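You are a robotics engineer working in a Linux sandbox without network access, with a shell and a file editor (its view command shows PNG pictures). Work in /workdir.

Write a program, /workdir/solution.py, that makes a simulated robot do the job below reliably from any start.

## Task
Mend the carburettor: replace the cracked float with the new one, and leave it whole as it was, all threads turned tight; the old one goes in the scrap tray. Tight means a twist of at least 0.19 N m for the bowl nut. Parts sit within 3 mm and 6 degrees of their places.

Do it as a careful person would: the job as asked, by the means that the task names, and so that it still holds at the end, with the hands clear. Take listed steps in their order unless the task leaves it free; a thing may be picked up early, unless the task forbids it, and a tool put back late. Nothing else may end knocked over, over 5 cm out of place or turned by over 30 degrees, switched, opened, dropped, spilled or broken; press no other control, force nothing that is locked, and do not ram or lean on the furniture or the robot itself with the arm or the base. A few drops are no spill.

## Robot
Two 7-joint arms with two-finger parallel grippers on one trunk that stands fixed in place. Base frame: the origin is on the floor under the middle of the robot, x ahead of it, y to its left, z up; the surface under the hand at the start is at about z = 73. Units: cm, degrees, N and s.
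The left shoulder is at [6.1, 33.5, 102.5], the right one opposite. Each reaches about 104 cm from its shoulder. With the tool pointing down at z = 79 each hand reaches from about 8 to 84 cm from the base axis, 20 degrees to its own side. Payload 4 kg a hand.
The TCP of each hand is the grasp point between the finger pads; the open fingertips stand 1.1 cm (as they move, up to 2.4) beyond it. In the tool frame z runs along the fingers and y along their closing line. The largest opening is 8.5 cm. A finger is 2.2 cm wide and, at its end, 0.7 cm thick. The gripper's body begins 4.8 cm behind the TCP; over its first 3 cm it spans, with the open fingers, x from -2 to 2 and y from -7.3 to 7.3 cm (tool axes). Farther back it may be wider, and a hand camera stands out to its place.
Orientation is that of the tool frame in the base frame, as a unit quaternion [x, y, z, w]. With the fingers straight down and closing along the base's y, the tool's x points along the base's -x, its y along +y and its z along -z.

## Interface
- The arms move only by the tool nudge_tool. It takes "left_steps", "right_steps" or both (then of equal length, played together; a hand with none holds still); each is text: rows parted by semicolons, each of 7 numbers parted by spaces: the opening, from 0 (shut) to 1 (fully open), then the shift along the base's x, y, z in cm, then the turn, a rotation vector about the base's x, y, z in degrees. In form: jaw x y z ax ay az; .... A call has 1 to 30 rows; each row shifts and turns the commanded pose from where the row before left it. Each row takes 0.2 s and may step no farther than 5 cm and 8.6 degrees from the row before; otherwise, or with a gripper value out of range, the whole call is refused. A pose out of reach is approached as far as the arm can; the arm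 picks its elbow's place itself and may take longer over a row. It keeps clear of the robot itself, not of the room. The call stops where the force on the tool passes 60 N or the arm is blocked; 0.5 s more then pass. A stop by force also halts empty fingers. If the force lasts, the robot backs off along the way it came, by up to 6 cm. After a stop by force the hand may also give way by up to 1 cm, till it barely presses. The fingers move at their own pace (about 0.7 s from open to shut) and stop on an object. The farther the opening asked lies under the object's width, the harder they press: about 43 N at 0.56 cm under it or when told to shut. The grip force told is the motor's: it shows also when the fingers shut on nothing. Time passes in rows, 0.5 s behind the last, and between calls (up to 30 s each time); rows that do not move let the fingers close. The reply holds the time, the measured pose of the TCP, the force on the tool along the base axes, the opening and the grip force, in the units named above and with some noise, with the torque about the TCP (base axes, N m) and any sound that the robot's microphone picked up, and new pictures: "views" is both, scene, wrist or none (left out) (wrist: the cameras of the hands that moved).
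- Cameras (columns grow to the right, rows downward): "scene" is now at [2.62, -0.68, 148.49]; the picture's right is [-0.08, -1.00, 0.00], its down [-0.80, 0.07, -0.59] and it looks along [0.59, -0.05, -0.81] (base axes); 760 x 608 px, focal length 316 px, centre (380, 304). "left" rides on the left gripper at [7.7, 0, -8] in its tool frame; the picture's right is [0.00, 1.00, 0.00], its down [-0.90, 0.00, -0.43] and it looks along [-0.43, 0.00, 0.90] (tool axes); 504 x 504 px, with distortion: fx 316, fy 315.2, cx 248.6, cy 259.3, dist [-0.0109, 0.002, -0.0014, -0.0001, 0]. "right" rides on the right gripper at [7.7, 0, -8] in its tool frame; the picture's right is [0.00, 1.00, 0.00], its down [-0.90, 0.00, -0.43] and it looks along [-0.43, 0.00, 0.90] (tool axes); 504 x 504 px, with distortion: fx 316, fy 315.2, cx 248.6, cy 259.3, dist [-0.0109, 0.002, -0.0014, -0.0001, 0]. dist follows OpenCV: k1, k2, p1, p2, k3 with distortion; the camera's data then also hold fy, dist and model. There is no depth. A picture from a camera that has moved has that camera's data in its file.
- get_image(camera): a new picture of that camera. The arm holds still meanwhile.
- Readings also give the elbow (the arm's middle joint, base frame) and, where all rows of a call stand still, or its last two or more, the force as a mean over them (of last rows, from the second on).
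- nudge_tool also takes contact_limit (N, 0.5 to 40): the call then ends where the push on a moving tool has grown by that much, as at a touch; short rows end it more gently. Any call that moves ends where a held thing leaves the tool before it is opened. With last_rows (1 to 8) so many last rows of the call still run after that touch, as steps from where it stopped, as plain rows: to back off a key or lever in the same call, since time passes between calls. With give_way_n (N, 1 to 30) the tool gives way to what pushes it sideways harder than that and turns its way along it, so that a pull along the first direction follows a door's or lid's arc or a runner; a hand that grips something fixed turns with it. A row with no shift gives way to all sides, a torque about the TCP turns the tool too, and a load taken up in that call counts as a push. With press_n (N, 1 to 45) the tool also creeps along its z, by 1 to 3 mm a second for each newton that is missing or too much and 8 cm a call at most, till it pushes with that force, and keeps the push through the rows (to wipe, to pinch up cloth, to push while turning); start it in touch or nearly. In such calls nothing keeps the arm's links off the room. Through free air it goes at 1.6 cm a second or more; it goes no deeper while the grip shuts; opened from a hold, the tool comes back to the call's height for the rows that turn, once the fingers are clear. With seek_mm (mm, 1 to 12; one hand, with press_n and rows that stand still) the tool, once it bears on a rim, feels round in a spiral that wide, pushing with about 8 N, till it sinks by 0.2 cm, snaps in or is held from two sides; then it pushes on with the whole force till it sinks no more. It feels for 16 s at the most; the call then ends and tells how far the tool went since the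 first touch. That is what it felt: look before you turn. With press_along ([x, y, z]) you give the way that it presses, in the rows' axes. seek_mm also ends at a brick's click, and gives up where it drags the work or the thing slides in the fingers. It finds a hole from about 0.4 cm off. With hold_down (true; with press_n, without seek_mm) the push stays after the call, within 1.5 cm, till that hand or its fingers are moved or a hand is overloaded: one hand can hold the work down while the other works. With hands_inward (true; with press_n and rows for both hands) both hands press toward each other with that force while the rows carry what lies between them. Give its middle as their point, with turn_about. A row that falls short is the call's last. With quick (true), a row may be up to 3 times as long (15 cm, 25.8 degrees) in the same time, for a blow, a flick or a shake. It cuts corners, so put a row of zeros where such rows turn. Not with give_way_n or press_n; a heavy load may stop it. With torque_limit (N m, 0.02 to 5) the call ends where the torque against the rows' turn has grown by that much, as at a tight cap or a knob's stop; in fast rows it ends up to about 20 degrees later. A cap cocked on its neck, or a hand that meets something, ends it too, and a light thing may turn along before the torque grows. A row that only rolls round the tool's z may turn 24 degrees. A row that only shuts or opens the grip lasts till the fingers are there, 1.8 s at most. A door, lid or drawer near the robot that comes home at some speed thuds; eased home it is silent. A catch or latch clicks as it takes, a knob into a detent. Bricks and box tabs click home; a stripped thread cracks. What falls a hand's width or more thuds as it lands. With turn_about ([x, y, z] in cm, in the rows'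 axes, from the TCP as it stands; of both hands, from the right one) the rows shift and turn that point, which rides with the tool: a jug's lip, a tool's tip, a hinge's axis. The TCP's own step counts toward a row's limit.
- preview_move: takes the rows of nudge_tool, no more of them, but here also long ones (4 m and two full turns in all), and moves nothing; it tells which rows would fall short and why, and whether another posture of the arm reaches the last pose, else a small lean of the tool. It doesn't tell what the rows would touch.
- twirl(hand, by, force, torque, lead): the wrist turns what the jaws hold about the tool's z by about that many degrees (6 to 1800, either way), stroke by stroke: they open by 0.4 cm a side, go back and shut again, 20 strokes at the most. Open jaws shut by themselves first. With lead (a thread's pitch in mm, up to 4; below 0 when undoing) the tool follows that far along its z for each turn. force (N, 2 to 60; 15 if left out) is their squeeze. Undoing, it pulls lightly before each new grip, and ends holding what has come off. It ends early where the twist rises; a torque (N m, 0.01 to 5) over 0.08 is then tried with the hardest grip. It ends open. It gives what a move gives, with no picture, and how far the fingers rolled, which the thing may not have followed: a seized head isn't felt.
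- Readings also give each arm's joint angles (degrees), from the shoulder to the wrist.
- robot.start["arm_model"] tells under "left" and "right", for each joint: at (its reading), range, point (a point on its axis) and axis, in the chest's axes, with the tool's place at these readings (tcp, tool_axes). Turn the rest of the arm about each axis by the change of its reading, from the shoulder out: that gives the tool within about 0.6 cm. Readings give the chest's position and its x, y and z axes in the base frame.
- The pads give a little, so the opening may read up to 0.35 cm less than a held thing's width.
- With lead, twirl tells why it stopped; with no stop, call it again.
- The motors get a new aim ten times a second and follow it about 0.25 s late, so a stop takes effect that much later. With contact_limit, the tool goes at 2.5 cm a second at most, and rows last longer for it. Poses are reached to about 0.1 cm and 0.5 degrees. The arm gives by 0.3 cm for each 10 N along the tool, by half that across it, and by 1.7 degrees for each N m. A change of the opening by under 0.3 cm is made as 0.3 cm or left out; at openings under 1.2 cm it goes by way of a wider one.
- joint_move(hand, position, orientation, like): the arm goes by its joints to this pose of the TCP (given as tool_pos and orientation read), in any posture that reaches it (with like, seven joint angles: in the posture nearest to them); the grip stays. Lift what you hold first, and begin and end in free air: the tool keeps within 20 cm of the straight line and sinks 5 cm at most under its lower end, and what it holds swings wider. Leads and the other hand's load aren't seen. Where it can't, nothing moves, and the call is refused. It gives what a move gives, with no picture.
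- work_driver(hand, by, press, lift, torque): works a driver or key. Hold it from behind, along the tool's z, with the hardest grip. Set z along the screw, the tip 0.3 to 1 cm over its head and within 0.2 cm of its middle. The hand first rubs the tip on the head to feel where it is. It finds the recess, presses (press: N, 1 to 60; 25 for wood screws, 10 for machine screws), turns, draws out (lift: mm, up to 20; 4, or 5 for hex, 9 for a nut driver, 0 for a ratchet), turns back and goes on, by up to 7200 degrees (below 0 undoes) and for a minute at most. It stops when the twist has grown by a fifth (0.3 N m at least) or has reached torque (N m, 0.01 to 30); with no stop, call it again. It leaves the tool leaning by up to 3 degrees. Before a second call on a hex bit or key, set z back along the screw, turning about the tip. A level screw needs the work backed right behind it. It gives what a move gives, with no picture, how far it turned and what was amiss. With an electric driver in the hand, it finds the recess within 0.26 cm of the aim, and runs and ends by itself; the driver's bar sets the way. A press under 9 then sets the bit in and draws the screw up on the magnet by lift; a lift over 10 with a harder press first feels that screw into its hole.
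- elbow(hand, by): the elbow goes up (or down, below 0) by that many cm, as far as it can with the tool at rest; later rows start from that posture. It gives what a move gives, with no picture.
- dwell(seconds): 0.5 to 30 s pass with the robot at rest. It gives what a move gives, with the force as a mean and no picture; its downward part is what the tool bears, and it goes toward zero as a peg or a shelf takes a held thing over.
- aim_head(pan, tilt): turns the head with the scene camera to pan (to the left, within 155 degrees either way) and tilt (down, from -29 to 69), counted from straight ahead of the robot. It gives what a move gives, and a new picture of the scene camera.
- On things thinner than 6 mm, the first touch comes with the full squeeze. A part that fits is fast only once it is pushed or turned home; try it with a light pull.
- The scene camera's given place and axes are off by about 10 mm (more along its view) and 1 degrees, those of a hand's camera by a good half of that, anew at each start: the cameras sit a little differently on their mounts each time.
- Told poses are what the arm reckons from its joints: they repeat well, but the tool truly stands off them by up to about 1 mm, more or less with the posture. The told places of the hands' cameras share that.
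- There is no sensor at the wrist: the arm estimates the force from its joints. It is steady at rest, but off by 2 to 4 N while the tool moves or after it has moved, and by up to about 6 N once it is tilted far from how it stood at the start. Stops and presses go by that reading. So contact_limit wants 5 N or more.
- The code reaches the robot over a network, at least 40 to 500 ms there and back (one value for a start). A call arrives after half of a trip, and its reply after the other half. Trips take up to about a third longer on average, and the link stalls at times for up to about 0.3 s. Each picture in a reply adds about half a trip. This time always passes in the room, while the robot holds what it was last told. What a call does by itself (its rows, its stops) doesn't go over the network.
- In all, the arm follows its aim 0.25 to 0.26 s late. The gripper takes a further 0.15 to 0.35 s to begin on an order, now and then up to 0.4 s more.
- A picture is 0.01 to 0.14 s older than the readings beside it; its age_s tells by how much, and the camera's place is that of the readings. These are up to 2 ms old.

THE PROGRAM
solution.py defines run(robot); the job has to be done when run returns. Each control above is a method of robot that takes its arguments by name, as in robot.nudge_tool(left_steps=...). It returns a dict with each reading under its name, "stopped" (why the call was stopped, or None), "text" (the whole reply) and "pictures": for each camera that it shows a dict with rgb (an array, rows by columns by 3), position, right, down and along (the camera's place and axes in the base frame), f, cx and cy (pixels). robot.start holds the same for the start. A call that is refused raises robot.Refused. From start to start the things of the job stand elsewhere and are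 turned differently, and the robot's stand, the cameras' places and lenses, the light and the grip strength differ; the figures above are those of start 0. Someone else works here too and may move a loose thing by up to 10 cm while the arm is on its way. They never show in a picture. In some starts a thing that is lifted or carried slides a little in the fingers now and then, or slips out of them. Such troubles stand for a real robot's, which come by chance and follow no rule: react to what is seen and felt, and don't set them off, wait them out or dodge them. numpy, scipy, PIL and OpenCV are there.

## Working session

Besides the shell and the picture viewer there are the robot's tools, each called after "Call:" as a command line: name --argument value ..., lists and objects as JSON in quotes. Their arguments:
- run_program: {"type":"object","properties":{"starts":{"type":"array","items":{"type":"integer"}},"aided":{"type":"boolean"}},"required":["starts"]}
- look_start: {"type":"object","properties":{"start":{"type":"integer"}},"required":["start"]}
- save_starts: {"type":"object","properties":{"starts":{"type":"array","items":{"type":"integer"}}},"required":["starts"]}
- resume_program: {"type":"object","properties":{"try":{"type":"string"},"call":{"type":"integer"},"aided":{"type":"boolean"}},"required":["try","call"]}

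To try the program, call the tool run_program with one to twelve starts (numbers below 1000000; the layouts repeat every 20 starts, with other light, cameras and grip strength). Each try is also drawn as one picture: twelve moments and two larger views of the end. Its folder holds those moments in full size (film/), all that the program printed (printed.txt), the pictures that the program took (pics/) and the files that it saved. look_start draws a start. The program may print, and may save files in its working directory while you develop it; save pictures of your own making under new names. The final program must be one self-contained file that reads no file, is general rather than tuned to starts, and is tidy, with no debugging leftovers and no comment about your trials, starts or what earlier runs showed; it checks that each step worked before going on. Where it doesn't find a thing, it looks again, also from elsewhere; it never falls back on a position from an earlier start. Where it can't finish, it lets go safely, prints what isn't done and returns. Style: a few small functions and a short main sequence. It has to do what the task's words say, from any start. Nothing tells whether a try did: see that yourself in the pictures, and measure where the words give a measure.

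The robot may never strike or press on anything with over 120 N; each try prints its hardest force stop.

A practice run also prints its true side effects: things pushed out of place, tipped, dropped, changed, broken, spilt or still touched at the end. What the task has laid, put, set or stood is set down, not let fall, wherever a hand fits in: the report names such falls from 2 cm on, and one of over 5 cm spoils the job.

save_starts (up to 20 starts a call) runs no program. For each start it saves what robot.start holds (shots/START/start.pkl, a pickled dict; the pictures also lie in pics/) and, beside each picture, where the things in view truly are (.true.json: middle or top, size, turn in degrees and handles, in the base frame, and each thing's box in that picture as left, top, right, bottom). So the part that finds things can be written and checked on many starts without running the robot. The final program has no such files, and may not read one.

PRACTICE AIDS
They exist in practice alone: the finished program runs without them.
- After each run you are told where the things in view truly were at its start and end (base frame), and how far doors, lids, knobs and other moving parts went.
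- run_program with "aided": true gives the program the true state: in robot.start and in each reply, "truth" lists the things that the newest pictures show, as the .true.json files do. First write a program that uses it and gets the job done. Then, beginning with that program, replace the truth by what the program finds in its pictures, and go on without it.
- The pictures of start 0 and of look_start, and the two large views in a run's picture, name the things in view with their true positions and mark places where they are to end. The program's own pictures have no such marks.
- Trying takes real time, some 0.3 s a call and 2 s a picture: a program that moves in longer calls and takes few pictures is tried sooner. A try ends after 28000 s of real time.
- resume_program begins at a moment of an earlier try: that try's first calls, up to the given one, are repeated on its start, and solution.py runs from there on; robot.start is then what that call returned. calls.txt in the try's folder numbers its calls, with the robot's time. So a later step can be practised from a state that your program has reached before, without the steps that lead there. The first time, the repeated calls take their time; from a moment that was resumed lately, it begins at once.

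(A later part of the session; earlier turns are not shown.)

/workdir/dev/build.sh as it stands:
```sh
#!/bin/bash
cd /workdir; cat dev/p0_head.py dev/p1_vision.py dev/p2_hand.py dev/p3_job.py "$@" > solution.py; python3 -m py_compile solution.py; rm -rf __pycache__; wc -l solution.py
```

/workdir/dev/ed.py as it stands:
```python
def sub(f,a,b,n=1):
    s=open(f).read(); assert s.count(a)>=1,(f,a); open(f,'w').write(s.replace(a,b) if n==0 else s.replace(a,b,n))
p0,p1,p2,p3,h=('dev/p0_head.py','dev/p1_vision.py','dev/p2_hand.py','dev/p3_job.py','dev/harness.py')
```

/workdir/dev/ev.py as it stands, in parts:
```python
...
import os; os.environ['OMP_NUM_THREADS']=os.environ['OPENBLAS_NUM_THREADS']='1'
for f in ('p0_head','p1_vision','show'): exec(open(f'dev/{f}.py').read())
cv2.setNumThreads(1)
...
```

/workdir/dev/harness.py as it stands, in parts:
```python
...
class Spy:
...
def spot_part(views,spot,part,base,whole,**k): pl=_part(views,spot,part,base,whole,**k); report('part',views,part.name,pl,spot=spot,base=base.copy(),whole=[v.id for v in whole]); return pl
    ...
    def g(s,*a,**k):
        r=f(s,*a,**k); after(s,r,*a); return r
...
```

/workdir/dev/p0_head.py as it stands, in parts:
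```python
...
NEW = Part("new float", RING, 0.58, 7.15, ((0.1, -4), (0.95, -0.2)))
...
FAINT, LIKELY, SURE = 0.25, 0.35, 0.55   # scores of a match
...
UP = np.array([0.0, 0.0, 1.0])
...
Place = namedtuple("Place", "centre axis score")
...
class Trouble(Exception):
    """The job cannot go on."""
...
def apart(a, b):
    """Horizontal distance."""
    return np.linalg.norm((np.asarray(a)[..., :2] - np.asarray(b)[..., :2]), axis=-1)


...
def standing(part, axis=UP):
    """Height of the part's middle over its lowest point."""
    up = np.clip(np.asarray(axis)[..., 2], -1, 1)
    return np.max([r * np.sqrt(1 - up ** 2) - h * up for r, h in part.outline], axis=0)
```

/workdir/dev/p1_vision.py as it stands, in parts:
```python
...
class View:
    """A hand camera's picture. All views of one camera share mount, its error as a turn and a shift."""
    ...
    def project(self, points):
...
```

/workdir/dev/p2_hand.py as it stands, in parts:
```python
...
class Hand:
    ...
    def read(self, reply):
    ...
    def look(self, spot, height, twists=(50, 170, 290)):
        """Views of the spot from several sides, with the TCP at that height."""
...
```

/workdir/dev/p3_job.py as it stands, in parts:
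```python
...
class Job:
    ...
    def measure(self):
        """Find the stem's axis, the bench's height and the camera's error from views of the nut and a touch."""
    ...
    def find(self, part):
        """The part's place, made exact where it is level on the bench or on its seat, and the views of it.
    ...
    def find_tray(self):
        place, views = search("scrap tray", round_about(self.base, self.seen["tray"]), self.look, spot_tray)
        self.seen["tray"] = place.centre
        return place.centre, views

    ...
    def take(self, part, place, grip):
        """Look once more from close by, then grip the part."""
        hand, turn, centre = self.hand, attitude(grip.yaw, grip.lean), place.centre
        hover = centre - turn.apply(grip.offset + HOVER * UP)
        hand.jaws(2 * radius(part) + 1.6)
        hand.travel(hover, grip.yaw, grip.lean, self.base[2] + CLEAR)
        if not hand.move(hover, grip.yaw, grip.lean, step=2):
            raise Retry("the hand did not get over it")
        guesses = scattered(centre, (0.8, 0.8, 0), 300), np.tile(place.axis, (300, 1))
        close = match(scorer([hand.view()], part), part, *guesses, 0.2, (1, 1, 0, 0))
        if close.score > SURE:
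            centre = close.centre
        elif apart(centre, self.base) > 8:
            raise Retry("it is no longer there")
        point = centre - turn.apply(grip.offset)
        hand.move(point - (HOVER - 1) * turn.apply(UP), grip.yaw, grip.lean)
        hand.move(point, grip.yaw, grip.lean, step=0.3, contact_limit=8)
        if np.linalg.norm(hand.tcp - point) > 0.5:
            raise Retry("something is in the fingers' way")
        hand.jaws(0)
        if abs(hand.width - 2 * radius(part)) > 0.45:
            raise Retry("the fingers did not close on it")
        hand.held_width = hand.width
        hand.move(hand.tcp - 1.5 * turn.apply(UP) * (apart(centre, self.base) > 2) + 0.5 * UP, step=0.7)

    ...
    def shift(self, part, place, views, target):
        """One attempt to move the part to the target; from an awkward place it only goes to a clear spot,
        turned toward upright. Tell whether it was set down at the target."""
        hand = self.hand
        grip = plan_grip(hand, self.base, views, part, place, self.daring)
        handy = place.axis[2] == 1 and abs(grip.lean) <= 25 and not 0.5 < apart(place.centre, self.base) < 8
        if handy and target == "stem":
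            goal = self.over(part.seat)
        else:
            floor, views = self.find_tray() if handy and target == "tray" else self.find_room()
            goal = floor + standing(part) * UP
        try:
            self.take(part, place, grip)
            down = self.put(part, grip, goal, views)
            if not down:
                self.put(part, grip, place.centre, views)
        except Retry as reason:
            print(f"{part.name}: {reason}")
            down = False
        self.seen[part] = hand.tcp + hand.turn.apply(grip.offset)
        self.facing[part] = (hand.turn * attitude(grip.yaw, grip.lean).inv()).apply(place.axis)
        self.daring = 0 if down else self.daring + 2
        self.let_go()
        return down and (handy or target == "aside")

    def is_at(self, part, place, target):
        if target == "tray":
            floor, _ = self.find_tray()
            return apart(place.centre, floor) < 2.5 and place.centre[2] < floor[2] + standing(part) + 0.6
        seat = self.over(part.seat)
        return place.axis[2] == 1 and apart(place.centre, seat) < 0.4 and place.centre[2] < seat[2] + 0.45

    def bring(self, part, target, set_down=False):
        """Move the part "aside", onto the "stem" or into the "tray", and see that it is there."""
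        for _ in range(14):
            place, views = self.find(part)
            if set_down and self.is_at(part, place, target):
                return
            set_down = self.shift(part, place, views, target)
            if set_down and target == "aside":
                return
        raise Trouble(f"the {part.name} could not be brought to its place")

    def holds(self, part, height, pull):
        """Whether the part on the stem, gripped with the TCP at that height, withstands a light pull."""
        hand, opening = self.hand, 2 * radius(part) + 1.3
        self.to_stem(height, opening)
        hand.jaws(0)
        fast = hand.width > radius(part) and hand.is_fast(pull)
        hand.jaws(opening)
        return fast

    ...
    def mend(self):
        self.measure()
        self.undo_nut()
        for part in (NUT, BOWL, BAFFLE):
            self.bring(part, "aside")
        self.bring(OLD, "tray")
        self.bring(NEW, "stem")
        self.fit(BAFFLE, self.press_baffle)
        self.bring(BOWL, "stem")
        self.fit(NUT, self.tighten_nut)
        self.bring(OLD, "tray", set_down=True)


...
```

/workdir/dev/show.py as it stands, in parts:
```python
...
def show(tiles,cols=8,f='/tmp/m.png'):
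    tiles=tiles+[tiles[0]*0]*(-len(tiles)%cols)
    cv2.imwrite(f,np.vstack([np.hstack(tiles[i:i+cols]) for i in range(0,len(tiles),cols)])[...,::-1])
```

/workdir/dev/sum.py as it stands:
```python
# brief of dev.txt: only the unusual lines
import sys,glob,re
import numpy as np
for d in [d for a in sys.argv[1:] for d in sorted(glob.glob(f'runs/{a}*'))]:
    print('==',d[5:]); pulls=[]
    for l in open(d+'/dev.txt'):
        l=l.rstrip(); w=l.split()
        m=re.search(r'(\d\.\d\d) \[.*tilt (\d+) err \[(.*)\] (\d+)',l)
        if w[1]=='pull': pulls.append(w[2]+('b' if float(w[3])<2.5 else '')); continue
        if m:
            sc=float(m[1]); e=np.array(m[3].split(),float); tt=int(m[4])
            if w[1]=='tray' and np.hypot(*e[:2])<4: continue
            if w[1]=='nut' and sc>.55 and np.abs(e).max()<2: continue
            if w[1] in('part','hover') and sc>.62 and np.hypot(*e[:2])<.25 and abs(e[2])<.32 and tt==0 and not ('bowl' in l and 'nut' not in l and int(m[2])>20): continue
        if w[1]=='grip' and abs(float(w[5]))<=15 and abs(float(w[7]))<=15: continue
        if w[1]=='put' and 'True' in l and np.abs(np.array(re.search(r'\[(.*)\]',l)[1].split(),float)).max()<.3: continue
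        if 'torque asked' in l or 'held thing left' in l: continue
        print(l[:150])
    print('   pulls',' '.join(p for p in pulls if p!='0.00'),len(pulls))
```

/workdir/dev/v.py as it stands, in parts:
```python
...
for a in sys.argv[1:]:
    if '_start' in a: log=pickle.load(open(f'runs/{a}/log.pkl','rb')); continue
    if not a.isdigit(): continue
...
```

View /tmp/m.png

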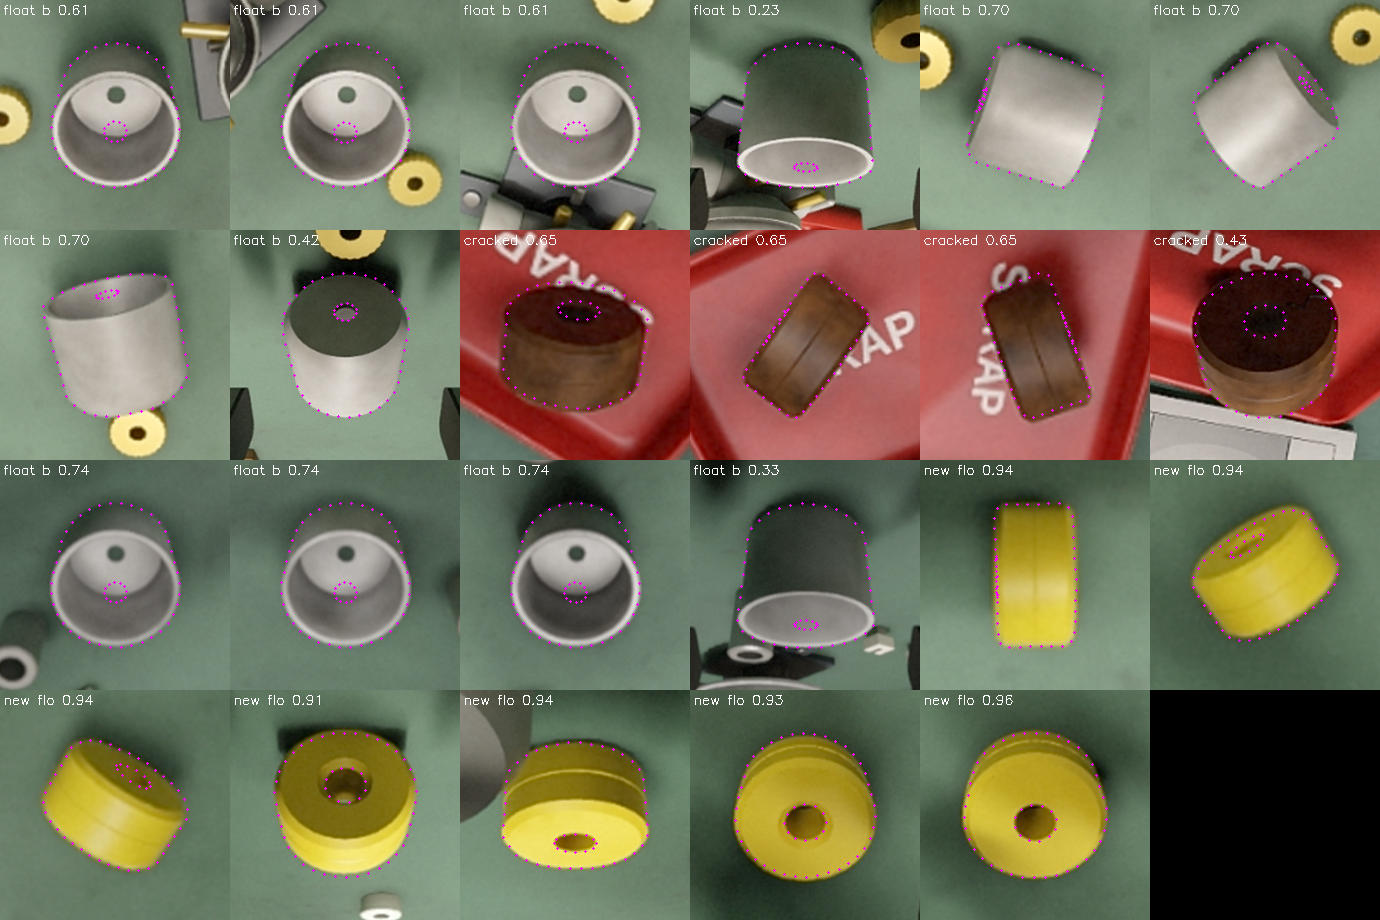

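```bash
cd /workdir && cat > /tmp/faces2.py <<'E'
for f in ('p0_head','p1_vision','show'): exec(open(f'dev/{f}.py').read())
tiles=[]
for a in sys.argv[1:]:
    if '_start' in a: log=pickle.load(open(f'runs/{a}/log.pkl','rb')); continue
    e=log[int(a)]
    for i in e['ids']:
        v=View(log[i]['pic'],e['mount'],log[i]['ref']); p=NEW; c=e['place'][0].copy(); c[2]=74.05 if c[2]<76 else 80.15
        top=c+standing(p)*UP; g=np.mgrid[-1:1:220j,-1:1:220j]*1.3
        px=v.project(top+np.dstack([g[0],g[1],0*g[0]])).astype('float32')
        im=cv2.remap(log[i]['pic']['rgb'],px,None,cv2.INTER_CUBIC)
        cv2.putText(im,a,(3,14),0,.45,(255,0,255),1); tiles.append(im)
show(tiles,6)
E
python3 /tmp/faces2.py 030_start7 32 42 40 14 46 9 028_start7 84 88
```

```text
(no output)
```

View /tmp/m.png

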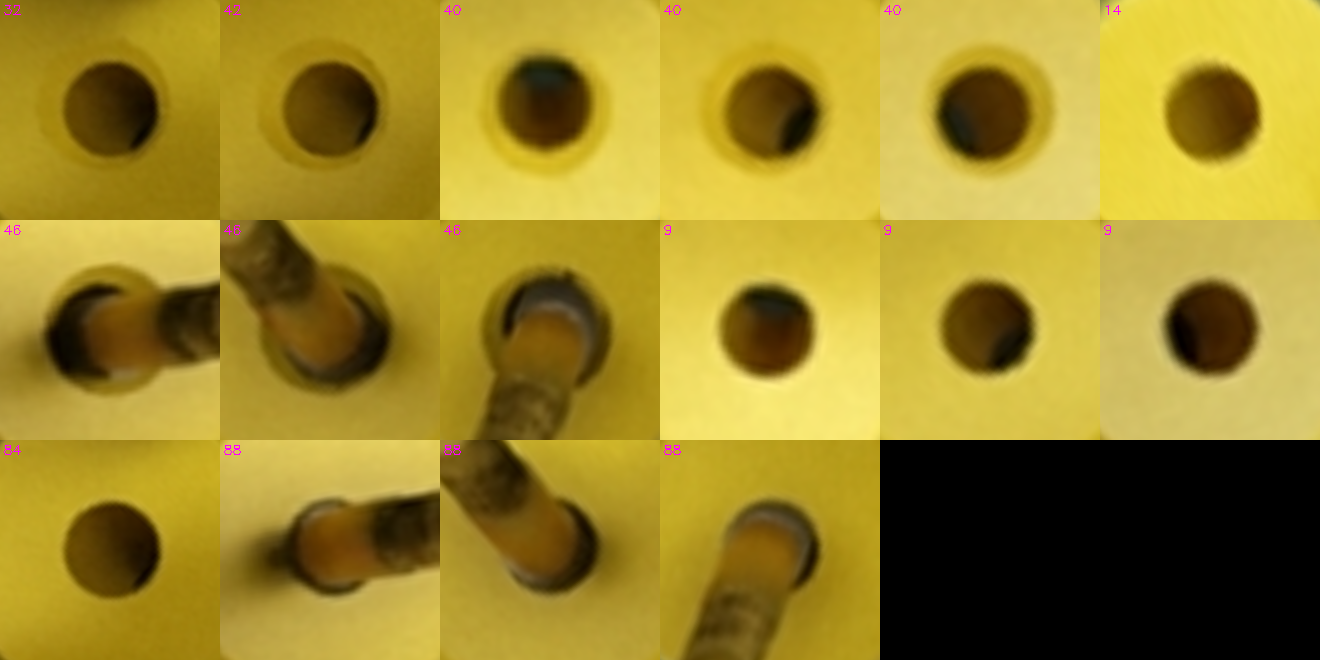

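```bash
cd /workdir && python3 - <<'E'
exec(open('dev/ed.py').read())
sub(p3,'        elif apart(centre, self.base) > 8:\n','        elif close.score < FAINT and not self.daring:\n')
s=open(p3).read()
def rep(a,b,new):
    global s
    i=s.index(a); j=s.index(b,i); s=s[:i]+new+s[j:]
s=s.replace('''        turned toward upright. Tell whether it was set down at the target."""''','''        turned toward upright."""''')
s=s.replace('''        return down and (handy or target == "aside")
''','')
rep('    def is_at(self','    def holds(','''    def is_at(self, part, place, target):
        off_stem, lowest = apart(place.centre, self.base), place.centre[2] - standing(part, place.axis)
        if target == "stem":
            return place.axis[2] == 1 and off_stem < 0.4 and place.centre[2] < self.base[2] + part.seat + 0.45
        lying = off_stem > 6 and lowest < self.base[2] + 1.1
        return lying and (off_stem > 10 if target == "aside" else apart(place.centre, self.find_tray()[0]) < 4)

    def bring(self, part, target):
        """Move the part "aside", onto the "stem" or into the "tray", till it is seen to be there."""
        for _ in range(14):
            place, views = self.find(part)
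            if self.is_at(part, place, target):
                return
            self.shift(part, place, views, target)
        raise Trouble(f"the {part.name} could not be brought to its place")

''')
s=s.replace(', set_down=True)',')')
open(p3,'w').write(s)
E
cat > dev/x.py <<'E'
def mend(job):
    job.measure(); hand=job.hand
    for step in range(6):
        place,views=job.find(NEW)
        if step==0: place=Place(place.centre,-UP,1); job.facing[NEW]=-UP
        if step>=2 and place.axis[2]==1: break
        job.shift(NEW,place,views,'aside')
    for d in ((0,0,0),(2,1,0)):
        c=place.centre+d; c[2]=job.base[2]
        spot_part(job.look(c),c,NEW,job.base,job.whole)
Job.mend=mend
E
dev/build.sh dev/harness.py dev/x.py
```

```text
827 solution.py
```

Call:
run_program --starts '[4,12,13,14,15,16,17,18,19,10]' --aided true

```text
start 4: the program ran to its end; ended at 270 s after 122 calls; force stops 0; side effects: none; picture: runs/032_start4/film.png
truly, at the start (base frame, cm): new float middle [68.9, -13.4, 74.0], turned -104.0 degrees; float bowl middle [54.2, -10.0, 80.7], turned -90.0 degrees; bowl nut middle [54.2, -10.0, 83.6], turned -90.0 degrees; scrap tray top [66.2, 2.0, 73.4], turned -90.0 degrees; flange nut middle [52.9, 16.0, 74.8], turned -90.0 degrees; stem seal middle [52.9, 20.5, 74.8], turned -90.0 degrees; spring seat middle [52.9, 25.3, 75.2], turned -90.0 degrees; outer valve spring middle [58.6, 20.0, 75.9], turned -90.0 degrees; variator boss middle [51.7, -31.0, 74.9], turned -90.0 degrees; inner valve spring middle [58.6, 25.3, 75.9], turned -90.0 degrees; rocker carrier middle [64.5, 18.2, 75.1], turned -90.0 degrees; plate slide middle [57.2, -30.8, 73.8], turned -90.0 degrees; lapped cylinder head middle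 [59.0, 36.6, 80.6], turned -90.0 degrees; spring retainer middle [64.7, 25.7, 74.8], turned -90.0 degrees
truly, at the end (base frame, cm): new float middle [42.4, -3.5, 74.0], turned 150.0 degrees; float bowl middle [54.2, -10.0, 80.7], turned -90.0 degrees; bowl nut middle [54.2, -10.0, 83.6], turned -90.0 degrees; scrap tray top [66.2, 2.0, 73.4], turned -90.0 degrees; spring seat middle [52.9, 47.7, 75.2], turned -90.0 degrees; roller weight middle [51.7, -55.0, 74.7], turned -90.0 degrees; variator boss middle [51.7, -31.0, 74.9], turned -90.0 degrees; roller weight middle [51.7, -59.5, 74.7], turned -90.0 degrees; inner valve spring middle [58.6, 47.7, 75.9], turned -90.0 degrees; lapped cylinder head middle [59.0, 36.6, 80.6], turned -90.0 degrees; roller weight middle [56.7, -55.0, 74.7], turned -90.0 degrees; roller weight middle [51.7, -64.0, 74.7], turned -90.0 degrees; roller holder middle [54.2, -59.5, 73.5], turned -90.0 degrees; spring seat middle [52.9, 25.3, 75.2], turned -90.0 degrees; roller weight middle [56.7, -59.5, 74.7], turned -90.0 degrees; parts board middle [58.9, 36.5, 74.2], turned -90.0 degrees
The carburettor is mended.

start 12: the program ran to its end; ended at 276 s after 124 calls; force stops 0; side effects: none; picture: runs/032_start12/film.png
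truly, at the start (base frame, cm): new float middle [59.0, -15.8, 74.0], turned 1.0 degrees; float bowl middle [54.2, -5.0, 80.7], turned -90.0 degrees; bowl nut middle [54.2, -5.0, 83.6], turned -90.0 degrees; scrap tray top [44.7, -15.4, 73.4], turned -66.0 degrees; flange nut middle [52.9, 21.0, 74.8], turned -90.0 degrees; outer valve spring middle [58.6, 25.0, 75.9], turned -90.0 degrees; stem seal middle [52.9, 25.5, 74.8], turned -90.0 degrees; spring seat middle [52.9, 30.3, 75.2], turned -90.0 degrees; inner valve spring middle [58.6, 30.3, 75.9], turned -90.0 degrees; rocker carrier middle [64.5, 23.2, 75.1], turned -90.0 degrees; spring retainer middle [64.7, 30.7, 74.8], turned -90.0 degrees; lapped cylinder head middle [59.0, 41.6, 80.6], turned -90.0 degrees; variator boss middle [51.7, -26.0, 74.9], turned -90.0 degrees; parts board middle [58.9, 41.5, 74.2], turned -90.0 degrees; plate slide middle [57.2, -25.8, 73.8], turned -90.0 degrees; scrap tray middle [44.7, -15.4, 74.2], turned -66.0 degrees
truly, at the end (base frame, cm): new float middle [43.3, 3.6, 74.0], turned -144.0 degrees; float bowl middle [54.2, -5.0, 80.7], turned -90.0 degrees; bowl nut middle [54.2, -5.0, 83.6], turned -90.0 degrees; scrap tray top [44.7, -15.4, 73.4], turned -66.0 degrees; roller weight middle [51.7, -50.0, 74.7], turned -90.0 degrees; spring seat middle [52.9, 52.7, 75.2], turned -90.0 degrees; roller weight middle [51.7, -54.5, 74.7], turned -90.0 degrees; lapped cylinder head middle [59.0, 41.6, 80.6], turned -90.0 degrees; roller weight middle [51.7, -59.0, 74.7], turned -90.0 degrees; spring seat middle [52.9, 30.3, 75.2], turned -90.0 degrees; roller weight middle [56.7, -50.0, 74.7], turned -90.0 degrees; roller holder middle [54.2, -54.5, 73.5], turned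 -90.0 degrees; roller weight middle [56.7, -54.5, 74.7], turned -90.0 degrees; variator boss middle [51.7, -26.0, 74.9], turned -90.0 degrees; stem seal middle [52.9, 25.5, 74.8], turned -90.0 degrees; parts board middle [58.9, 41.5, 74.2], turned -90.0 degrees
The carburettor is mended.

start 13: the program ran to its end; ended at 363 s after 172 calls; force stops 0; side effects: none; picture: runs/032_start13/film.png
truly, at the start (base frame, cm): new float middle [35.6, -10.4, 74.0], turned -114.0 degrees; float bowl middle [54.2, -10.0, 80.7], turned -90.0 degrees; bowl nut middle [54.2, -10.0, 83.6], turned -90.0 degrees; scrap tray top [66.2, 2.0, 73.4], turned -90.0 degrees; variator boss middle [51.7, -31.0, 74.9], turned -90.0 degrees; flange nut middle [52.9, 16.0, 74.8], turned -90.0 degrees; stem seal middle [52.9, 20.5, 74.8], turned -90.0 degrees; plate slide middle [57.2, -30.8, 73.8], turned -90.0 degrees; outer valve spring middle [58.6, 20.0, 75.9], turned -90.0 degrees; spring seat middle [52.9, 25.3, 75.2], turned -90.0 degrees; plate slide middle [61.7, -30.8, 73.8], turned -90.0 degrees; inner valve spring middle [58.6, 25.3, 75.9], turned -90.0 degrees; rocker carrier middle [64.5, 18.2, 75.1], turned -90.0 degrees; plate slide middle [66.2, -30.8, 73.8], turned -90.0 degrees; scrap tray middle [66.2, 2.0, 74.2], turned -90.0 degrees; roller weight middle [51.7, -55.0, 74.7], turned -90.0 degrees
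truly, at the end (base frame, cm): new float middle [42.3, -4.1, 74.0], turned -6.0 degrees; float bowl middle [54.2, -10.0, 80.7], turned -90.0 degrees; bowl nut middle [54.2, -10.0, 83.6], turned -90.0 degrees; scrap tray top [66.2, 2.0, 73.4], turned -90.0 degrees; spring seat middle [52.9, 47.7, 75.2], turned -90.0 degrees; roller weight middle [51.7, -55.0, 74.7], turned -90.0 degrees; variator boss middle [51.7, -31.0, 74.9], turned -90.0 degrees; roller weight middle [51.7, -59.5, 74.7], turned -90.0 degrees; inner valve spring middle [58.6, 47.7, 75.9], turned -90.0 degrees; lapped cylinder head middle [59.0, 36.6, 80.6], turned -90.0 degrees; roller weight middle [56.7, -55.0, 74.7], turned -90.0 degrees; roller weight middle [51.7, -64.0, 74.7], turned -90.0 degrees; spring seat middle [52.9, 25.3, 75.2], turned -90.0 degrees; roller holder middle [54.2, -59.5, 73.5], turned -90.0 degrees; roller weight middle [56.7, -59.5, 74.7], turned -90.0 degrees; parts board middle [58.9, 36.5, 74.2], turned -90.0 degrees
new float: it is no longer there
The carburettor is mended.

start 14: the program ran to its end; ended at 261 s after 113 calls; force stops 0; side effects: none; picture: runs/032_start14/film.png
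truly, at the start (base frame, cm): new float middle [54.8, -6.3, 74.0], turned 131.0 degrees; float bowl middle [59.2, 5.0, 80.7], turned -90.0 degrees; bowl nut middle [59.2, 5.0, 83.6], turned -90.0 degrees; scrap tray top [71.2, 17.0, 73.4], turned -90.0 degrees; variator boss middle [56.7, -16.0, 74.9], turned -90.0 degrees; flange nut middle [57.9, 31.0, 74.8], turned -90.0 degrees; stem seal middle [57.9, 35.5, 74.8], turned -90.0 degrees; outer valve spring middle [63.6, 35.0, 75.9], turned -90.0 degrees; spring seat middle [57.9, 40.3, 75.2], turned -90.0 degrees; plate slide middle [62.2, -15.8, 73.8], turned -90.0 degrees; inner valve spring middle [63.6, 40.3, 75.9], turned -90.0 degrees; plate slide middle [66.7, -15.8, 73.8], turned -90.0 degrees; rocker carrier middle [69.5, 33.2, 75.1], turned -90.0 degrees; spring retainer middle [69.7, 40.7, 74.8], turned -90.0 degrees; plate slide middle [71.2, -15.8, 73.8], turned -90.0 degrees; lapped cylinder head middle [64.0, 51.6, 80.6], turned -90.0 degrees
truly, at the end (base frame, cm): 
The carburettor is mended.

start 15: the program ran to its end; ended at 265 s after 121 calls; force stops 0; side effects: none; picture: runs/032_start15/film.png
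truly, at the start (base frame, cm): new float middle [45.1, -15.6, 74.0], turned -77.0 degrees; float bowl middle [54.2, 0.0, 80.7], turned -90.0 degrees; bowl nut middle [54.2, 0.0, 83.6], turned -90.0 degrees; scrap tray top [66.2, 12.0, 73.4], turned -90.0 degrees; variator boss middle [51.7, -21.0, 74.9], turned -90.0 degrees; flange nut middle [52.9, 26.0, 74.8], turned -90.0 degrees; stem seal middle [52.9, 30.5, 74.8], turned -90.0 degrees; plate slide middle [57.2, -20.8, 73.8], turned -90.0 degrees; outer valve spring middle [58.6, 30.0, 75.9], turned -90.0 degrees; spring seat middle [52.9, 35.3, 75.2], turned -90.0 degrees; plate slide middle [61.7, -20.8, 73.8], turned -90.0 degrees; inner valve spring middle [58.6, 35.3, 75.9], turned -90.0 degrees; rocker carrier middle [64.5, 28.2, 75.1], turned -90.0 degrees; scrap tray middle [66.2, 12.0, 74.2], turned -90.0 degrees; plate slide middle [66.2, -20.8, 73.8], turned -90.0 degrees
truly, at the end (base frame, cm): new float middle [43.0, 6.4, 74.0], turned 173.0 degrees; float bowl middle [54.2, 0.0, 80.7], turned -90.0 degrees; bowl nut middle [54.2, 0.0, 83.6], turned -90.0 degrees; scrap tray top [66.2, 12.0, 73.4], turned -90.0 degrees; roller weight middle [51.7, -45.0, 74.7], turned -90.0 degrees; roller weight middle [51.7, -49.5, 74.7], turned -90.0 degrees; roller weight middle [51.7, -54.0, 74.7], turned -90.0 degrees; spring seat middle [52.9, 35.3, 75.2], turned -90.0 degrees; spring seat middle [52.9, 57.7, 75.2], turned -90.0 degrees; lapped cylinder head middle [59.0, 46.6, 80.6], turned -90.0 degrees; roller holder middle [54.2, -49.5, 73.5], turned -90.0 degrees; roller weight middle [56.7, -45.0, 74.7], turned -90.0 degrees; stem seal middle [52.9, 30.5, 74.8], turned -90.0 degrees; roller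 weight middle [56.7, -49.5, 74.7], turned -90.0 degrees; roller weight middle [56.7, -54.0, 74.7], turned -90.0 degrees; inner valve spring middle [58.6, 35.3, 75.9], turned -90.0 degrees
The carburettor is mended.

start 16: the program ran to its end; ended at 265 s after 112 calls; force stops 0; side effects: none; picture: runs/032_start16/film.png
truly, at the start (base frame, cm): new float middle [72.6, 6.6, 74.0], turned -139.0 degrees; float bowl middle [59.2, 10.0, 80.7], turned -90.0 degrees; bowl nut middle [59.2, 10.0, 83.6], turned -90.0 degrees; scrap tray top [71.2, 22.0, 73.4], turned -90.0 degrees; variator boss middle [56.7, -11.0, 74.9], turned -90.0 degrees; plate slide middle [62.2, -10.9, 73.8], turned -90.0 degrees; flange nut middle [57.9, 36.0, 74.8], turned -90.0 degrees; plate slide middle [66.7, -10.9, 73.8], turned -90.0 degrees; stem seal middle [57.9, 40.5, 74.8], turned -90.0 degrees; roller weight middle [56.7, -35.0, 74.7], turned -90.0 degrees
truly, at the end (base frame, cm): new float middle [48.2, 2.9, 74.0], turned -171.0 degrees; float bowl middle [59.2, 10.0, 80.7], turned -90.0 degrees; bowl nut middle [59.2, 10.0, 83.6], turned -90.0 degrees; scrap tray top [71.2, 22.0, 73.4], turned -90.0 degrees; roller weight middle [56.7, -44.0, 74.7], turned -90.0 degrees; roller weight middle [56.7, -39.5, 74.7], turned -90.0 degrees; spring seat middle [57.9, 45.3, 75.2], turned -90.0 degrees; roller weight middle [56.7, -35.0, 74.7], turned -90.0 degrees; roller holder middle [59.2, -39.5, 73.5], turned -90.0 degrees; roller weight middle [61.7, -44.0, 74.7], turned -90.0 degrees; roller weight middle [61.7, -39.5, 74.7], turned -90.0 degrees
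The carburettor is mended.

start 17: the program ran to its end; ended at 353 s after 139 calls; force stops 0; side effects: none; picture: runs/032_start17/film.png
truly, at the start (base frame, cm): new float middle [40.6, -9.1, 74.0], turned -100.0 degrees; float bowl middle [59.2, 0.0, 80.7], turned -90.0 degrees; bowl nut middle [59.2, 0.0, 83.6], turned -90.0 degrees; scrap tray top [71.2, 12.0, 73.4], turned -90.0 degrees; variator boss middle [56.7, -21.0, 74.9], turned -90.0 degrees; plate slide middle [62.2, -20.9, 73.8], turned -90.0 degrees; plate slide middle [66.7, -20.9, 73.8], turned -90.0 degrees; flange nut middle [57.9, 26.0, 74.8], turned -90.0 degrees; plate slide middle [71.2, -20.9, 73.8], turned -90.0 degrees; stem seal middle [57.9, 30.5, 74.8], turned -90.0 degrees; spring seat middle [57.9, 35.3, 75.2], turned -90.0 degrees; outer valve spring middle [63.6, 30.0, 75.9], turned -90.0 degrees; roller weight middle [56.7, -45.0, 74.7], turned -90.0 degrees; roller weight middle [61.7, -45.0, 74.7], turned -90.0 degrees; inner valve spring middle [63.6, 35.3, 75.9], turned -90.0 degrees; roller weight middle [56.7, -49.5, 74.7], turned -90.0 degrees
truly, at the end (base frame, cm): 
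The carburettor is mended.

start 18: the program ran to its end; ended at 294 s after 140 calls; force stops 0; side effects: none; picture: runs/032_start18/film.png
truly, at the start (base frame, cm): new float middle [73.5, -13.9, 74.0], turned -145.0 degrees; float bowl middle [59.2, -10.0, 80.7], turned -90.0 degrees; bowl nut middle [59.2, -10.0, 83.6], turned -90.0 degrees; scrap tray top [71.2, 2.0, 73.4], turned -90.0 degrees; flange nut middle [57.9, 16.0, 74.8], turned -90.0 degrees; stem seal middle [57.9, 20.5, 74.8], turned -90.0 degrees; spring seat middle [57.9, 25.3, 75.2], turned -90.0 degrees; outer valve spring middle [63.6, 20.0, 75.9], turned -90.0 degrees; inner valve spring middle [63.6, 25.3, 75.9], turned -90.0 degrees; variator boss middle [56.7, -31.0, 74.9], turned -90.0 degrees; rocker carrier middle [69.5, 18.2, 75.1], turned -90.0 degrees; lapped cylinder head middle [64.1, 36.6, 80.6], turned -90.0 degrees; plate slide middle [62.2, -30.9, 73.8], turned -90.0 degrees; spring retainer middle [69.7, 25.7, 74.8], turned -90.0 degrees
truly, at the end (base frame, cm): new float middle [47.8, -16.6, 74.0], turned 77.0 degrees; float bowl middle [59.2, -10.0, 80.7], turned -90.0 degrees; bowl nut middle [59.2, -10.0, 83.6], turned -90.0 degrees; scrap tray top [71.2, 2.0, 73.4], turned -90.0 degrees; spring seat middle [57.9, 47.7, 75.2], turned -90.0 degrees; roller weight middle [56.7, -55.0, 74.7], turned -90.0 degrees; variator boss middle [56.7, -31.0, 74.9], turned -90.0 degrees; roller weight middle [56.7, -59.5, 74.7], turned -90.0 degrees
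new float: the hand did not get over it
The carburettor is mended.

start 19: the program ran to its end; ended at 225 s after 108 calls; force stops 0; side effects: none; picture: runs/032_start19/film.png
truly, at the start (base frame, cm): new float middle [48.4, -2.6, 74.0], turned 18.0 degrees; float bowl middle [59.2, 5.0, 80.7], turned -90.0 degrees; bowl nut middle [59.2, 5.0, 83.6], turned -90.0 degrees; scrap tray top [66.0, -5.7, 73.4], turned -80.0 degrees; flange nut middle [57.9, 31.0, 74.8], turned -90.0 degrees; stem seal middle [57.9, 35.5, 74.8], turned -90.0 degrees; outer valve spring middle [63.6, 35.0, 75.9], turned -90.0 degrees; spring seat middle [57.9, 40.3, 75.2], turned -90.0 degrees; variator boss middle [56.7, -16.0, 74.9], turned -90.0 degrees; inner valve spring middle [63.6, 40.3, 75.9], turned -90.0 degrees; rocker carrier middle [69.5, 33.2, 75.1], turned -90.0 degrees; plate slide middle [62.2, -15.8, 73.8], turned -90.0 degrees; spring retainer middle [69.7, 40.7, 74.8], turned -90.0 degrees; plate slide middle [66.7, -15.8, 73.8], turned -90.0 degrees; roller weight middle [56.7, -40.0, 74.7], turned -90.0 degrees; lapped cylinder head middle [64.0, 51.6, 80.6], turned -90.0 degrees
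truly, at the end (base frame, cm): 
The carburettor is mended.

start 10: the program ran to its end; ended at 473 s after 231 calls; force stops 0; side effects: none; picture: runs/032_start10/film.png
truly, at the start (base frame, cm): new float middle [78.0, 2.6, 74.0], turned 159.0 degrees; float bowl middle [64.2, 5.0, 80.7], turned -90.0 degrees; bowl nut middle [64.2, 5.0, 83.6], turned -90.0 degrees; scrap tray top [76.2, 17.0, 73.4], turned -90.0 degrees; flange nut middle [62.9, 31.0, 74.8], turned -90.0 degrees; stem seal middle [62.9, 35.5, 74.8], turned -90.0 degrees; spring seat middle [62.9, 40.3, 75.2], turned -90.0 degrees; outer valve spring middle [68.6, 35.0, 75.9], turned -90.0 degrees; inner valve spring middle [68.6, 40.3, 75.9], turned -90.0 degrees; rocker carrier middle [74.5, 33.2, 75.1], turned -90.0 degrees; variator boss middle [61.7, -16.0, 74.9], turned -90.0 degrees; scrap tray middle [76.2, 17.0, 74.2], turned -90.0 degrees; spring retainer middle [74.7, 40.7, 74.8], turned -90.0 degrees; lapped cylinder head middle [69.1, 51.6, 80.6], turned -90.0 degrees; plate slide middle [67.2, -15.9, 73.8], turned -90.0 degrees
truly, at the end (base frame, cm): new float middle [78.0, 2.6, 74.0], turned 159.0 degrees; float bowl middle [64.2, 5.0, 80.7], turned -90.0 degrees; bowl nut middle [64.2, 5.0, 83.6], turned -90.0 degrees; scrap tray top [76.2, 17.0, 73.4], turned -90.0 degrees; roller weight middle [61.7, -44.5, 74.7], turned -90.0 degrees; roller weight middle [61.7, -49.0, 74.7], turned -90.0 degrees; roller weight middle [61.7, -40.0, 74.7], turned -90.0 degrees
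new float: the hand did not get over it
new float: the hand did not get over it
new float: the hand did not get over it
new float: the hand did not get over it
new float: the hand did not get over it
new float: the hand did not get over it
The carburettor is mended.
```

```bash
cd /workdir; python3 dev/sum.py 032 | grep -v "nut top\|pulls\|mended\|part.*\] 180\|part.*unseen" | cut -c1-115
```

```text
== 032_start10
  60 measure left [64.09  5.1  72.99] [-0.62  0.02 -0.12] [-0.13 -0.03  0.94]
  82 part 17 new float 0.79 [77.73  2.72 74.26] tilt 176 err [-0.27  0.12  0.26] 0
  94 grip twist 50 lean 35 up -145 [0.57 0.   1.55]
 115 PRINT new float: the hand did not get over it
 130 part 28 new float 0.26 [64.04  5.07 82.52] tilt 90 err [-13.96   2.47   8.52] 0
 142 part 32 new float 0.14 [60.93  5.73 76.14] tilt 106 err [-17.07   3.13   2.14] 0
 155 part 36 new float 0.53 [77.73  2.54 74.24] tilt 1 err [-0.27 -0.06  0.24] 0
 167 grip twist 50 lean 35 up -145 [0.57 0.   1.55]
 187 PRINT new float: the hand did not get over it
 203 part 47 new float 0.27 [64.49  4.94 82.43] tilt 102 err [-13.51   2.34   8.43] 0
 215 part 51 new float 0.17 [60.69  5.42 76.68] tilt 56 err [-17.31   2.82   2.68] 0
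 228 part 55 new float 0.54 [77.71  2.59 74.22] tilt 2 err [-0.29 -0.01  0.22] 0
 241 grip twist 50 lean 35 up -145 [0.57 0.   1.55]
 262 PRINT new float: the hand did not get over it
 278 part 66 new float 0.27 [64.51  4.9  82.4 ] tilt 104 err [-13.49   2.3    8.4 ] 0
 290 part 70 new float 0.16 [60.71  5.43 76.66] tilt 121 err [-17.29   2.83   2.66] 0
 303 part 74 new float 0.55 [77.77  2.62 74.19] tilt 2 err [-0.23  0.02  0.19] 0
 316 grip twist 40 lean 30 up -150 [0.5  0.   1.55]
 338 PRINT new float: the hand did not get over it
 365 grip twist 40 lean 30 up -150 [0.5  0.   1.55]
 387 PRINT new float: the hand did not get over it
 414 grip twist 50 lean 35 up -145 [0.57 0.   1.55]
 438 PRINT new float: the hand did not get over it
== 032_start12
  84 measure right [54.24 -5.   72.95] [-0.35 -0.02 -0.35] [ 0.05 -0.39  0.75]
 122 grip twist 260 lean 35 up -145 [0.57 0.   1.55]
 167 put new float True miss [-0.03  0.04  0.9 ] lean -55
 184 part 36 new float 0.94 [41.24 -3.8  75.11] tilt 87 err [ 0.04 -0.    0.11] 90
 184 grip twist 260 lean 35 up -58 [0.57 0.   1.55]
 202 hover 41 new float 0.84 [41.56 -3.99 75.11] tilt 93 err [ 0.36 -0.19  0.11] 90
 224 put new float True miss [-0.02  0.01  0.76] lean -55
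== 032_start13
  36 nut 11 bowl nut 0.71 [54.33 -9.62 85.67] tilt 0 err [0.13 0.38 2.07] 0
  87 measure right [54.21 -9.95 72.99] [-0.01 -0.48 -0.06] [ 0.02  0.59 -1.8 ]
 110 part 23 new float 0.28 [54.43 -9.8  82.53] tilt 84 err [18.83  0.6   8.53] 0
 123 part 27 new float 0.17 [ 80.46 -23.33  74.49] tilt 72 err [ 44.86 -12.93   0.49] 0
 136 part 31 new float 0.14 [ 40.22 -12.77  77.35] tilt 56 err [ 4.62 -2.37  3.35] 0
 152 part 35 new float 0.28 [62.34 15.91 74.75] tilt 105 err [26.74 26.31  0.75] 0
 164 part 39 new float 0.31 [52.52 26.05 74.86] tilt 81 err [16.92 36.45  0.86] 0
 178 grip twist 180 lean 35 up -145 [0.57 0.   1.55]
 197 hover 48 new float 0.08 [33.65 -9.79 74.04] tilt 180 err [-3.55 -4.19  0.04] 0
 197 PRINT new float: it is no longer there
 227 grip twist 110 lean 35 up -145 [0.57 0.   1.55]
 262 put new float True miss [ 0.03 -0.    0.92] lean -55
 278 part 65 new float 0.94 [ 41.19 -10.75  75.1 ] tilt 90 err [-0.01 -0.05  0.1 ] 90
 278 grip twist 130 lean 35 up -55 [0.57 0.   1.55]
 297 hover 70 new float 0.92 [ 41.18 -10.68  75.1 ] tilt 90 err [-0.02  0.02  0.1 ] 90
 317 put new float True miss [-0.01 -0.02  0.77] lean -55
== 032_start14
  67 measure left [59.15  5.13 72.98] [-0.01  0.19  0.1 ] [-0.18 -0.28 -0.37]
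 106 grip twist 100 lean 35 up -145 [0.57 0.   1.55]
 149 put new float True miss [ 0.07 -0.09  0.77] lean -55
 167 part 30 new float 0.94 [46.26  5.   74.99] tilt 93 err [-0.04  0.2  -0.01] 90
 167 grip twist 140 lean 35 up -58 [0.57 0.   1.55]
 187 hover 35 new float 0.89 [46.25  5.06 74.99] tilt 93 err [-0.05  0.26 -0.01] 90
 209 put new float True miss [-0.   -0.01  0.77] lean -55
== 032_start15
  57 measure left [54.21 -0.13 72.99] [-0.1  -0.41 -0.04] [0.03 0.18 0.3 ]
  79 part 14 new float 0.29 [53.97 -0.2  82.56] tilt 82 err [ 8.87 15.4   8.56] 0
  92 part 18 new float 0.21 [ 82.04 -13.26  74.06] tilt 86 err [36.94  2.34  0.06] 0
 118 grip twist 100 lean 35 up -145 [0.57 0.   1.55]
 159 put new float True miss [ 0.02 -0.06  1.01] lean -55
 177 part 35 new float 0.95 [41.21 -0.59 75.14] tilt 91 err [ 0.01 -0.09  0.14] 90
 177 grip twist 140 lean 35 up -56 [0.57 0.   1.55]
 196 hover 40 new float 0.91 [41.17 -0.66 75.14] tilt 91 err [-0.03 -0.16  0.14] 90
 217 put new float True miss [-0.02 -0.11  0.74] lean -55
== 032_start16
  66 measure left [59.37 10.04 73.  ] [-0.32 -0.6  -0.01] [0.15 0.03 0.85]
 104 grip twist 60 lean 35 up -145 [0.57 0.   1.55]
 150 put new float True miss [-0.   -0.09  0.75] lean -55
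 169 part 30 new float 0.94 [46.89  9.76 75.11] tilt 88 err [0.19 0.06 0.11] 90
 169 grip twist 130 lean 35 up -57 [0.57 0.   1.55]
 189 hover 35 new float 0.87 [46.85  9.71 75.11] tilt 92 err [0.15 0.01 0.11] 90
 212 put new float True miss [-0.   -0.01  0.74] lean -55
== 032_start17
  67 measure left [59.07  0.02 72.98] [ 0.17 -0.31 -0.31] [ 0.07  0.03 -0.41]
  92 part 14 new float 0.29 [58.83 -0.09 82.51] tilt 83 err [18.23  9.01  8.51] 0
 106 part 18 new float 0.15 [ 86.88 -13.81  76.67] tilt 63 err [46.28 -4.71  2.67] 0
 121 part 22 new float 0.32 [56.74 25.13 74.52] tilt 87 err [16.14 34.23  0.52] 0
 137 part 26 new float 0.40 [56.73 36.26 73.39] tilt 67 err [16.13 45.36 -0.61] 0
 153 part 30 new float 0.08 [44.53 -8.51 74.53] tilt 23 err [3.93 0.59 0.53] 0
 182 grip twist 250 lean 35 up -145 [0.57 0.   1.55]
 230 put new float True miss [0.   0.08 0.78] lean -55
 251 part 47 new float 0.95 [46.13 -0.78 74.81] tilt 89 err [-0.07  0.02 -0.19] 90
 251 grip twist 150 lean 35 up -56 [0.57 0.   1.55]
 273 hover 52 new float 0.90 [45.94 -0.23 74.81] tilt 91 err [-0.26  0.57 -0.19] 90
 297 put new float True miss [0.05 0.11 0.82] lean -55
== 032_start18
  80 measure right [ 59.14 -10.04  72.95] [1.24 0.36 0.28] [-0.42 -0.21  0.29]
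 114 grip twist 210 lean -40 up 140 [-0.64 -0.    1.55]
 136 PRINT new float: the hand did not get over it
 154 grip twist 60 lean 35 up -145 [0.57 0.   1.55]
 194 put new float True miss [0.14 0.05 0.75] lean -55
 210 part 43 new float 0.95 [46.01 -9.43 75.02] tilt 92 err [-0.09 -0.13  0.02] 90
 210 grip twist 130 lean 35 up -57 [0.57 0.   1.55]
 229 hover 48 new float 0.92 [46.09 -9.34 75.02] tilt 92 err [-0.01 -0.04  0.02] 90
 249 put new float True miss [ 0.02 -0.02  0.82] lean -55
== 032_start19
  53 measure left [59.06  5.16 72.97] [-0.38  0.68 -0.52] [0.29 0.08 0.84]
  87 grip twist 130 lean 35 up -145 [0.57 0.   1.55]
 126 put new float True miss [ 0.01 -0.03  0.83] lean -55
 142 part 27 new float 0.95 [45.97  6.26 75.17] tilt 88 err [-0.13  0.16  0.17] 90
 142 grip twist 140 lean 35 up -57 [0.57 0.   1.55]
 159 hover 32 new float 0.93 [46.03  5.98 75.17] tilt 92 err [-0.07 -0.12  0.17] 90
 179 put new float True miss [-0.03  0.03  0.72] lean -55
== 032_start4
  82 measure right [54.14 -9.98 72.99] [-0.38 -0.35 -0.  ] [ 0.1  -0.05  1.12]
 118 grip twist 280 lean 35 up -145 [0.57 0.   1.55]
 165 put new float True miss [ 0.02 -0.01  0.95] lean -55
 184 part 36 new float 0.93 [ 41.1  -10.52  75.14] tilt 89 err [-0.1  -0.02  0.14] 90
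 184 grip twist 130 lean 35 up -54 [0.57 0.   1.55]
 204 hover 41 new float 0.90 [ 41.17 -10.5   75.14] tilt 89 err [-0.03 -0.    0.14] 90
 224 put new float True miss [-0.01  0.02  0.74] lean -54
```

```bash
cd /workdir; cat > /tmp/faces3.py <<'E'
for f in ('p0_head','p1_vision','show'): exec(open(f'dev/{f}.py').read())
tiles=[]; D=[]
for d in sorted(glob.glob('runs/032*')):
    log=pickle.load(open(d+'/log.pkl','rb')); base=next(e['base'] for e in log if e['kind']=='measure')
    P=[e for e in log if e['kind']=='part' and e['place'][2]>.7 and abs(e['place'][1][2])>.94]
    first=max(P[:2],key=lambda e:e['place'][2] if np.hypot(*(e['place'][0]-P[0]['place'][0])[:2])<1 else 0)
    for e in (first,P[-2]):
        for i in e['ids']:
            v=View(log[i]['pic'],e['mount'],log[i]['ref']); c=e['place'][0].copy(); c[2]=base[2]+2.1
            g=np.mgrid[-1:1:110j,-1:1:110j]*1.3
            im=cv2.remap(log[i]['pic']['rgb'],v.project(c+np.dstack([g[0],g[1],0*g[0]])).astype('float32'),None,cv2.INTER_CUBIC)
            cv2.putText(im,d[14:],(3,14),0,.45,(255,0,255),1); tiles.append(im)
show(tiles,12)
E
python3 /tmp/faces3.py; awk '$2>=105 && $2<=116' runs/032_start10/calls.log | cut -c1-200 | sed -E 's/ F \[[^]]*\] T \[[^]]*\]//; s/ +/ /g';  awk '$2>=128 && $2<=137' runs/032_start18/calls.log | cut -c1-200 | sed -E 's/ F \[[^]]*\] T \[[^]]*\]//; s/ +/ /g'
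```

```text
47 107 nudge 16 j8.50 [ -0.98 3.21 -0.01 0.35 -0.25 119.46] {} -> [48.55 6.97 89.97] yaw -104 z [0. 0.] w 8.51 q7 -80.8 
49 109 nudge 2 j5.60 [0. 0. 0. 0. 0. 0.] {} -> [48.56 7. 89.98] yaw -104 z [0. 0.] w 5.64 q7 -80.7 
50 113 nudge 30 j5.60 [ 25.73 -5.43 0.01 9.51 13.57 -221.53] {} -> [61.49 4.35 90.01] yaw 144 z [-0.23 0.17] w 5.64 q7 9.9 
51 114 nudge 1 j5.60 [ 0.86 -0.18 0. 0.58 -0.98 -7.38] {} -> [61.67 4.26 89.94] yaw 143 z [-0.23 0.18] w 5.64 q7 10.9 
52 115 nudge 16 j5.60 [ 13.47 -2.87 -10.61 14.94 -1.16 -115.77] {} -> [61.67 4.27 89.94] yaw 142 z [-0.22 0.18] w 5.64 q7 11.5 
53 116 nudge 2 j6.64 [0. 0. 0. 0. 0. 0.] {} -> [61.67 4.27 89.95] yaw 142 z [-0.22 0.18] w 6.63 q7 11.4 
56 128 nudge 16 j8.50 [ -3.48 -0.65 -0.04 -0.06 0.01 119.9 ] {} -> [41.14 -9.41 89.92] yaw -18 z [ 0. -0.] w 8.52 q7 68.1 
58 129 nudge 2 j5.60 [0. 0. 0. 0. 0. 0.] {} -> [41.17 -9.41 89.95] yaw -18 z [-0. -0.] w 5.64 q7 68.1 
59 135 nudge 25 j5.60 [ 29.03 -3.69 0. 25.19 -7.12 -176.06] {} -> [ 70.14 -13.13 89.98] yaw 166 z [ 0.63 -0.15] w 5.64 q7 -100.9 
60 136 nudge 6 j5.60 [ 0.06 0.03 -10.93 0.03 0.04 -0.09] {} -> [ 70.5 -13.15 79.76] yaw 166 z [ 0.61 -0.15] w 5.64 q7 -110.3 
```

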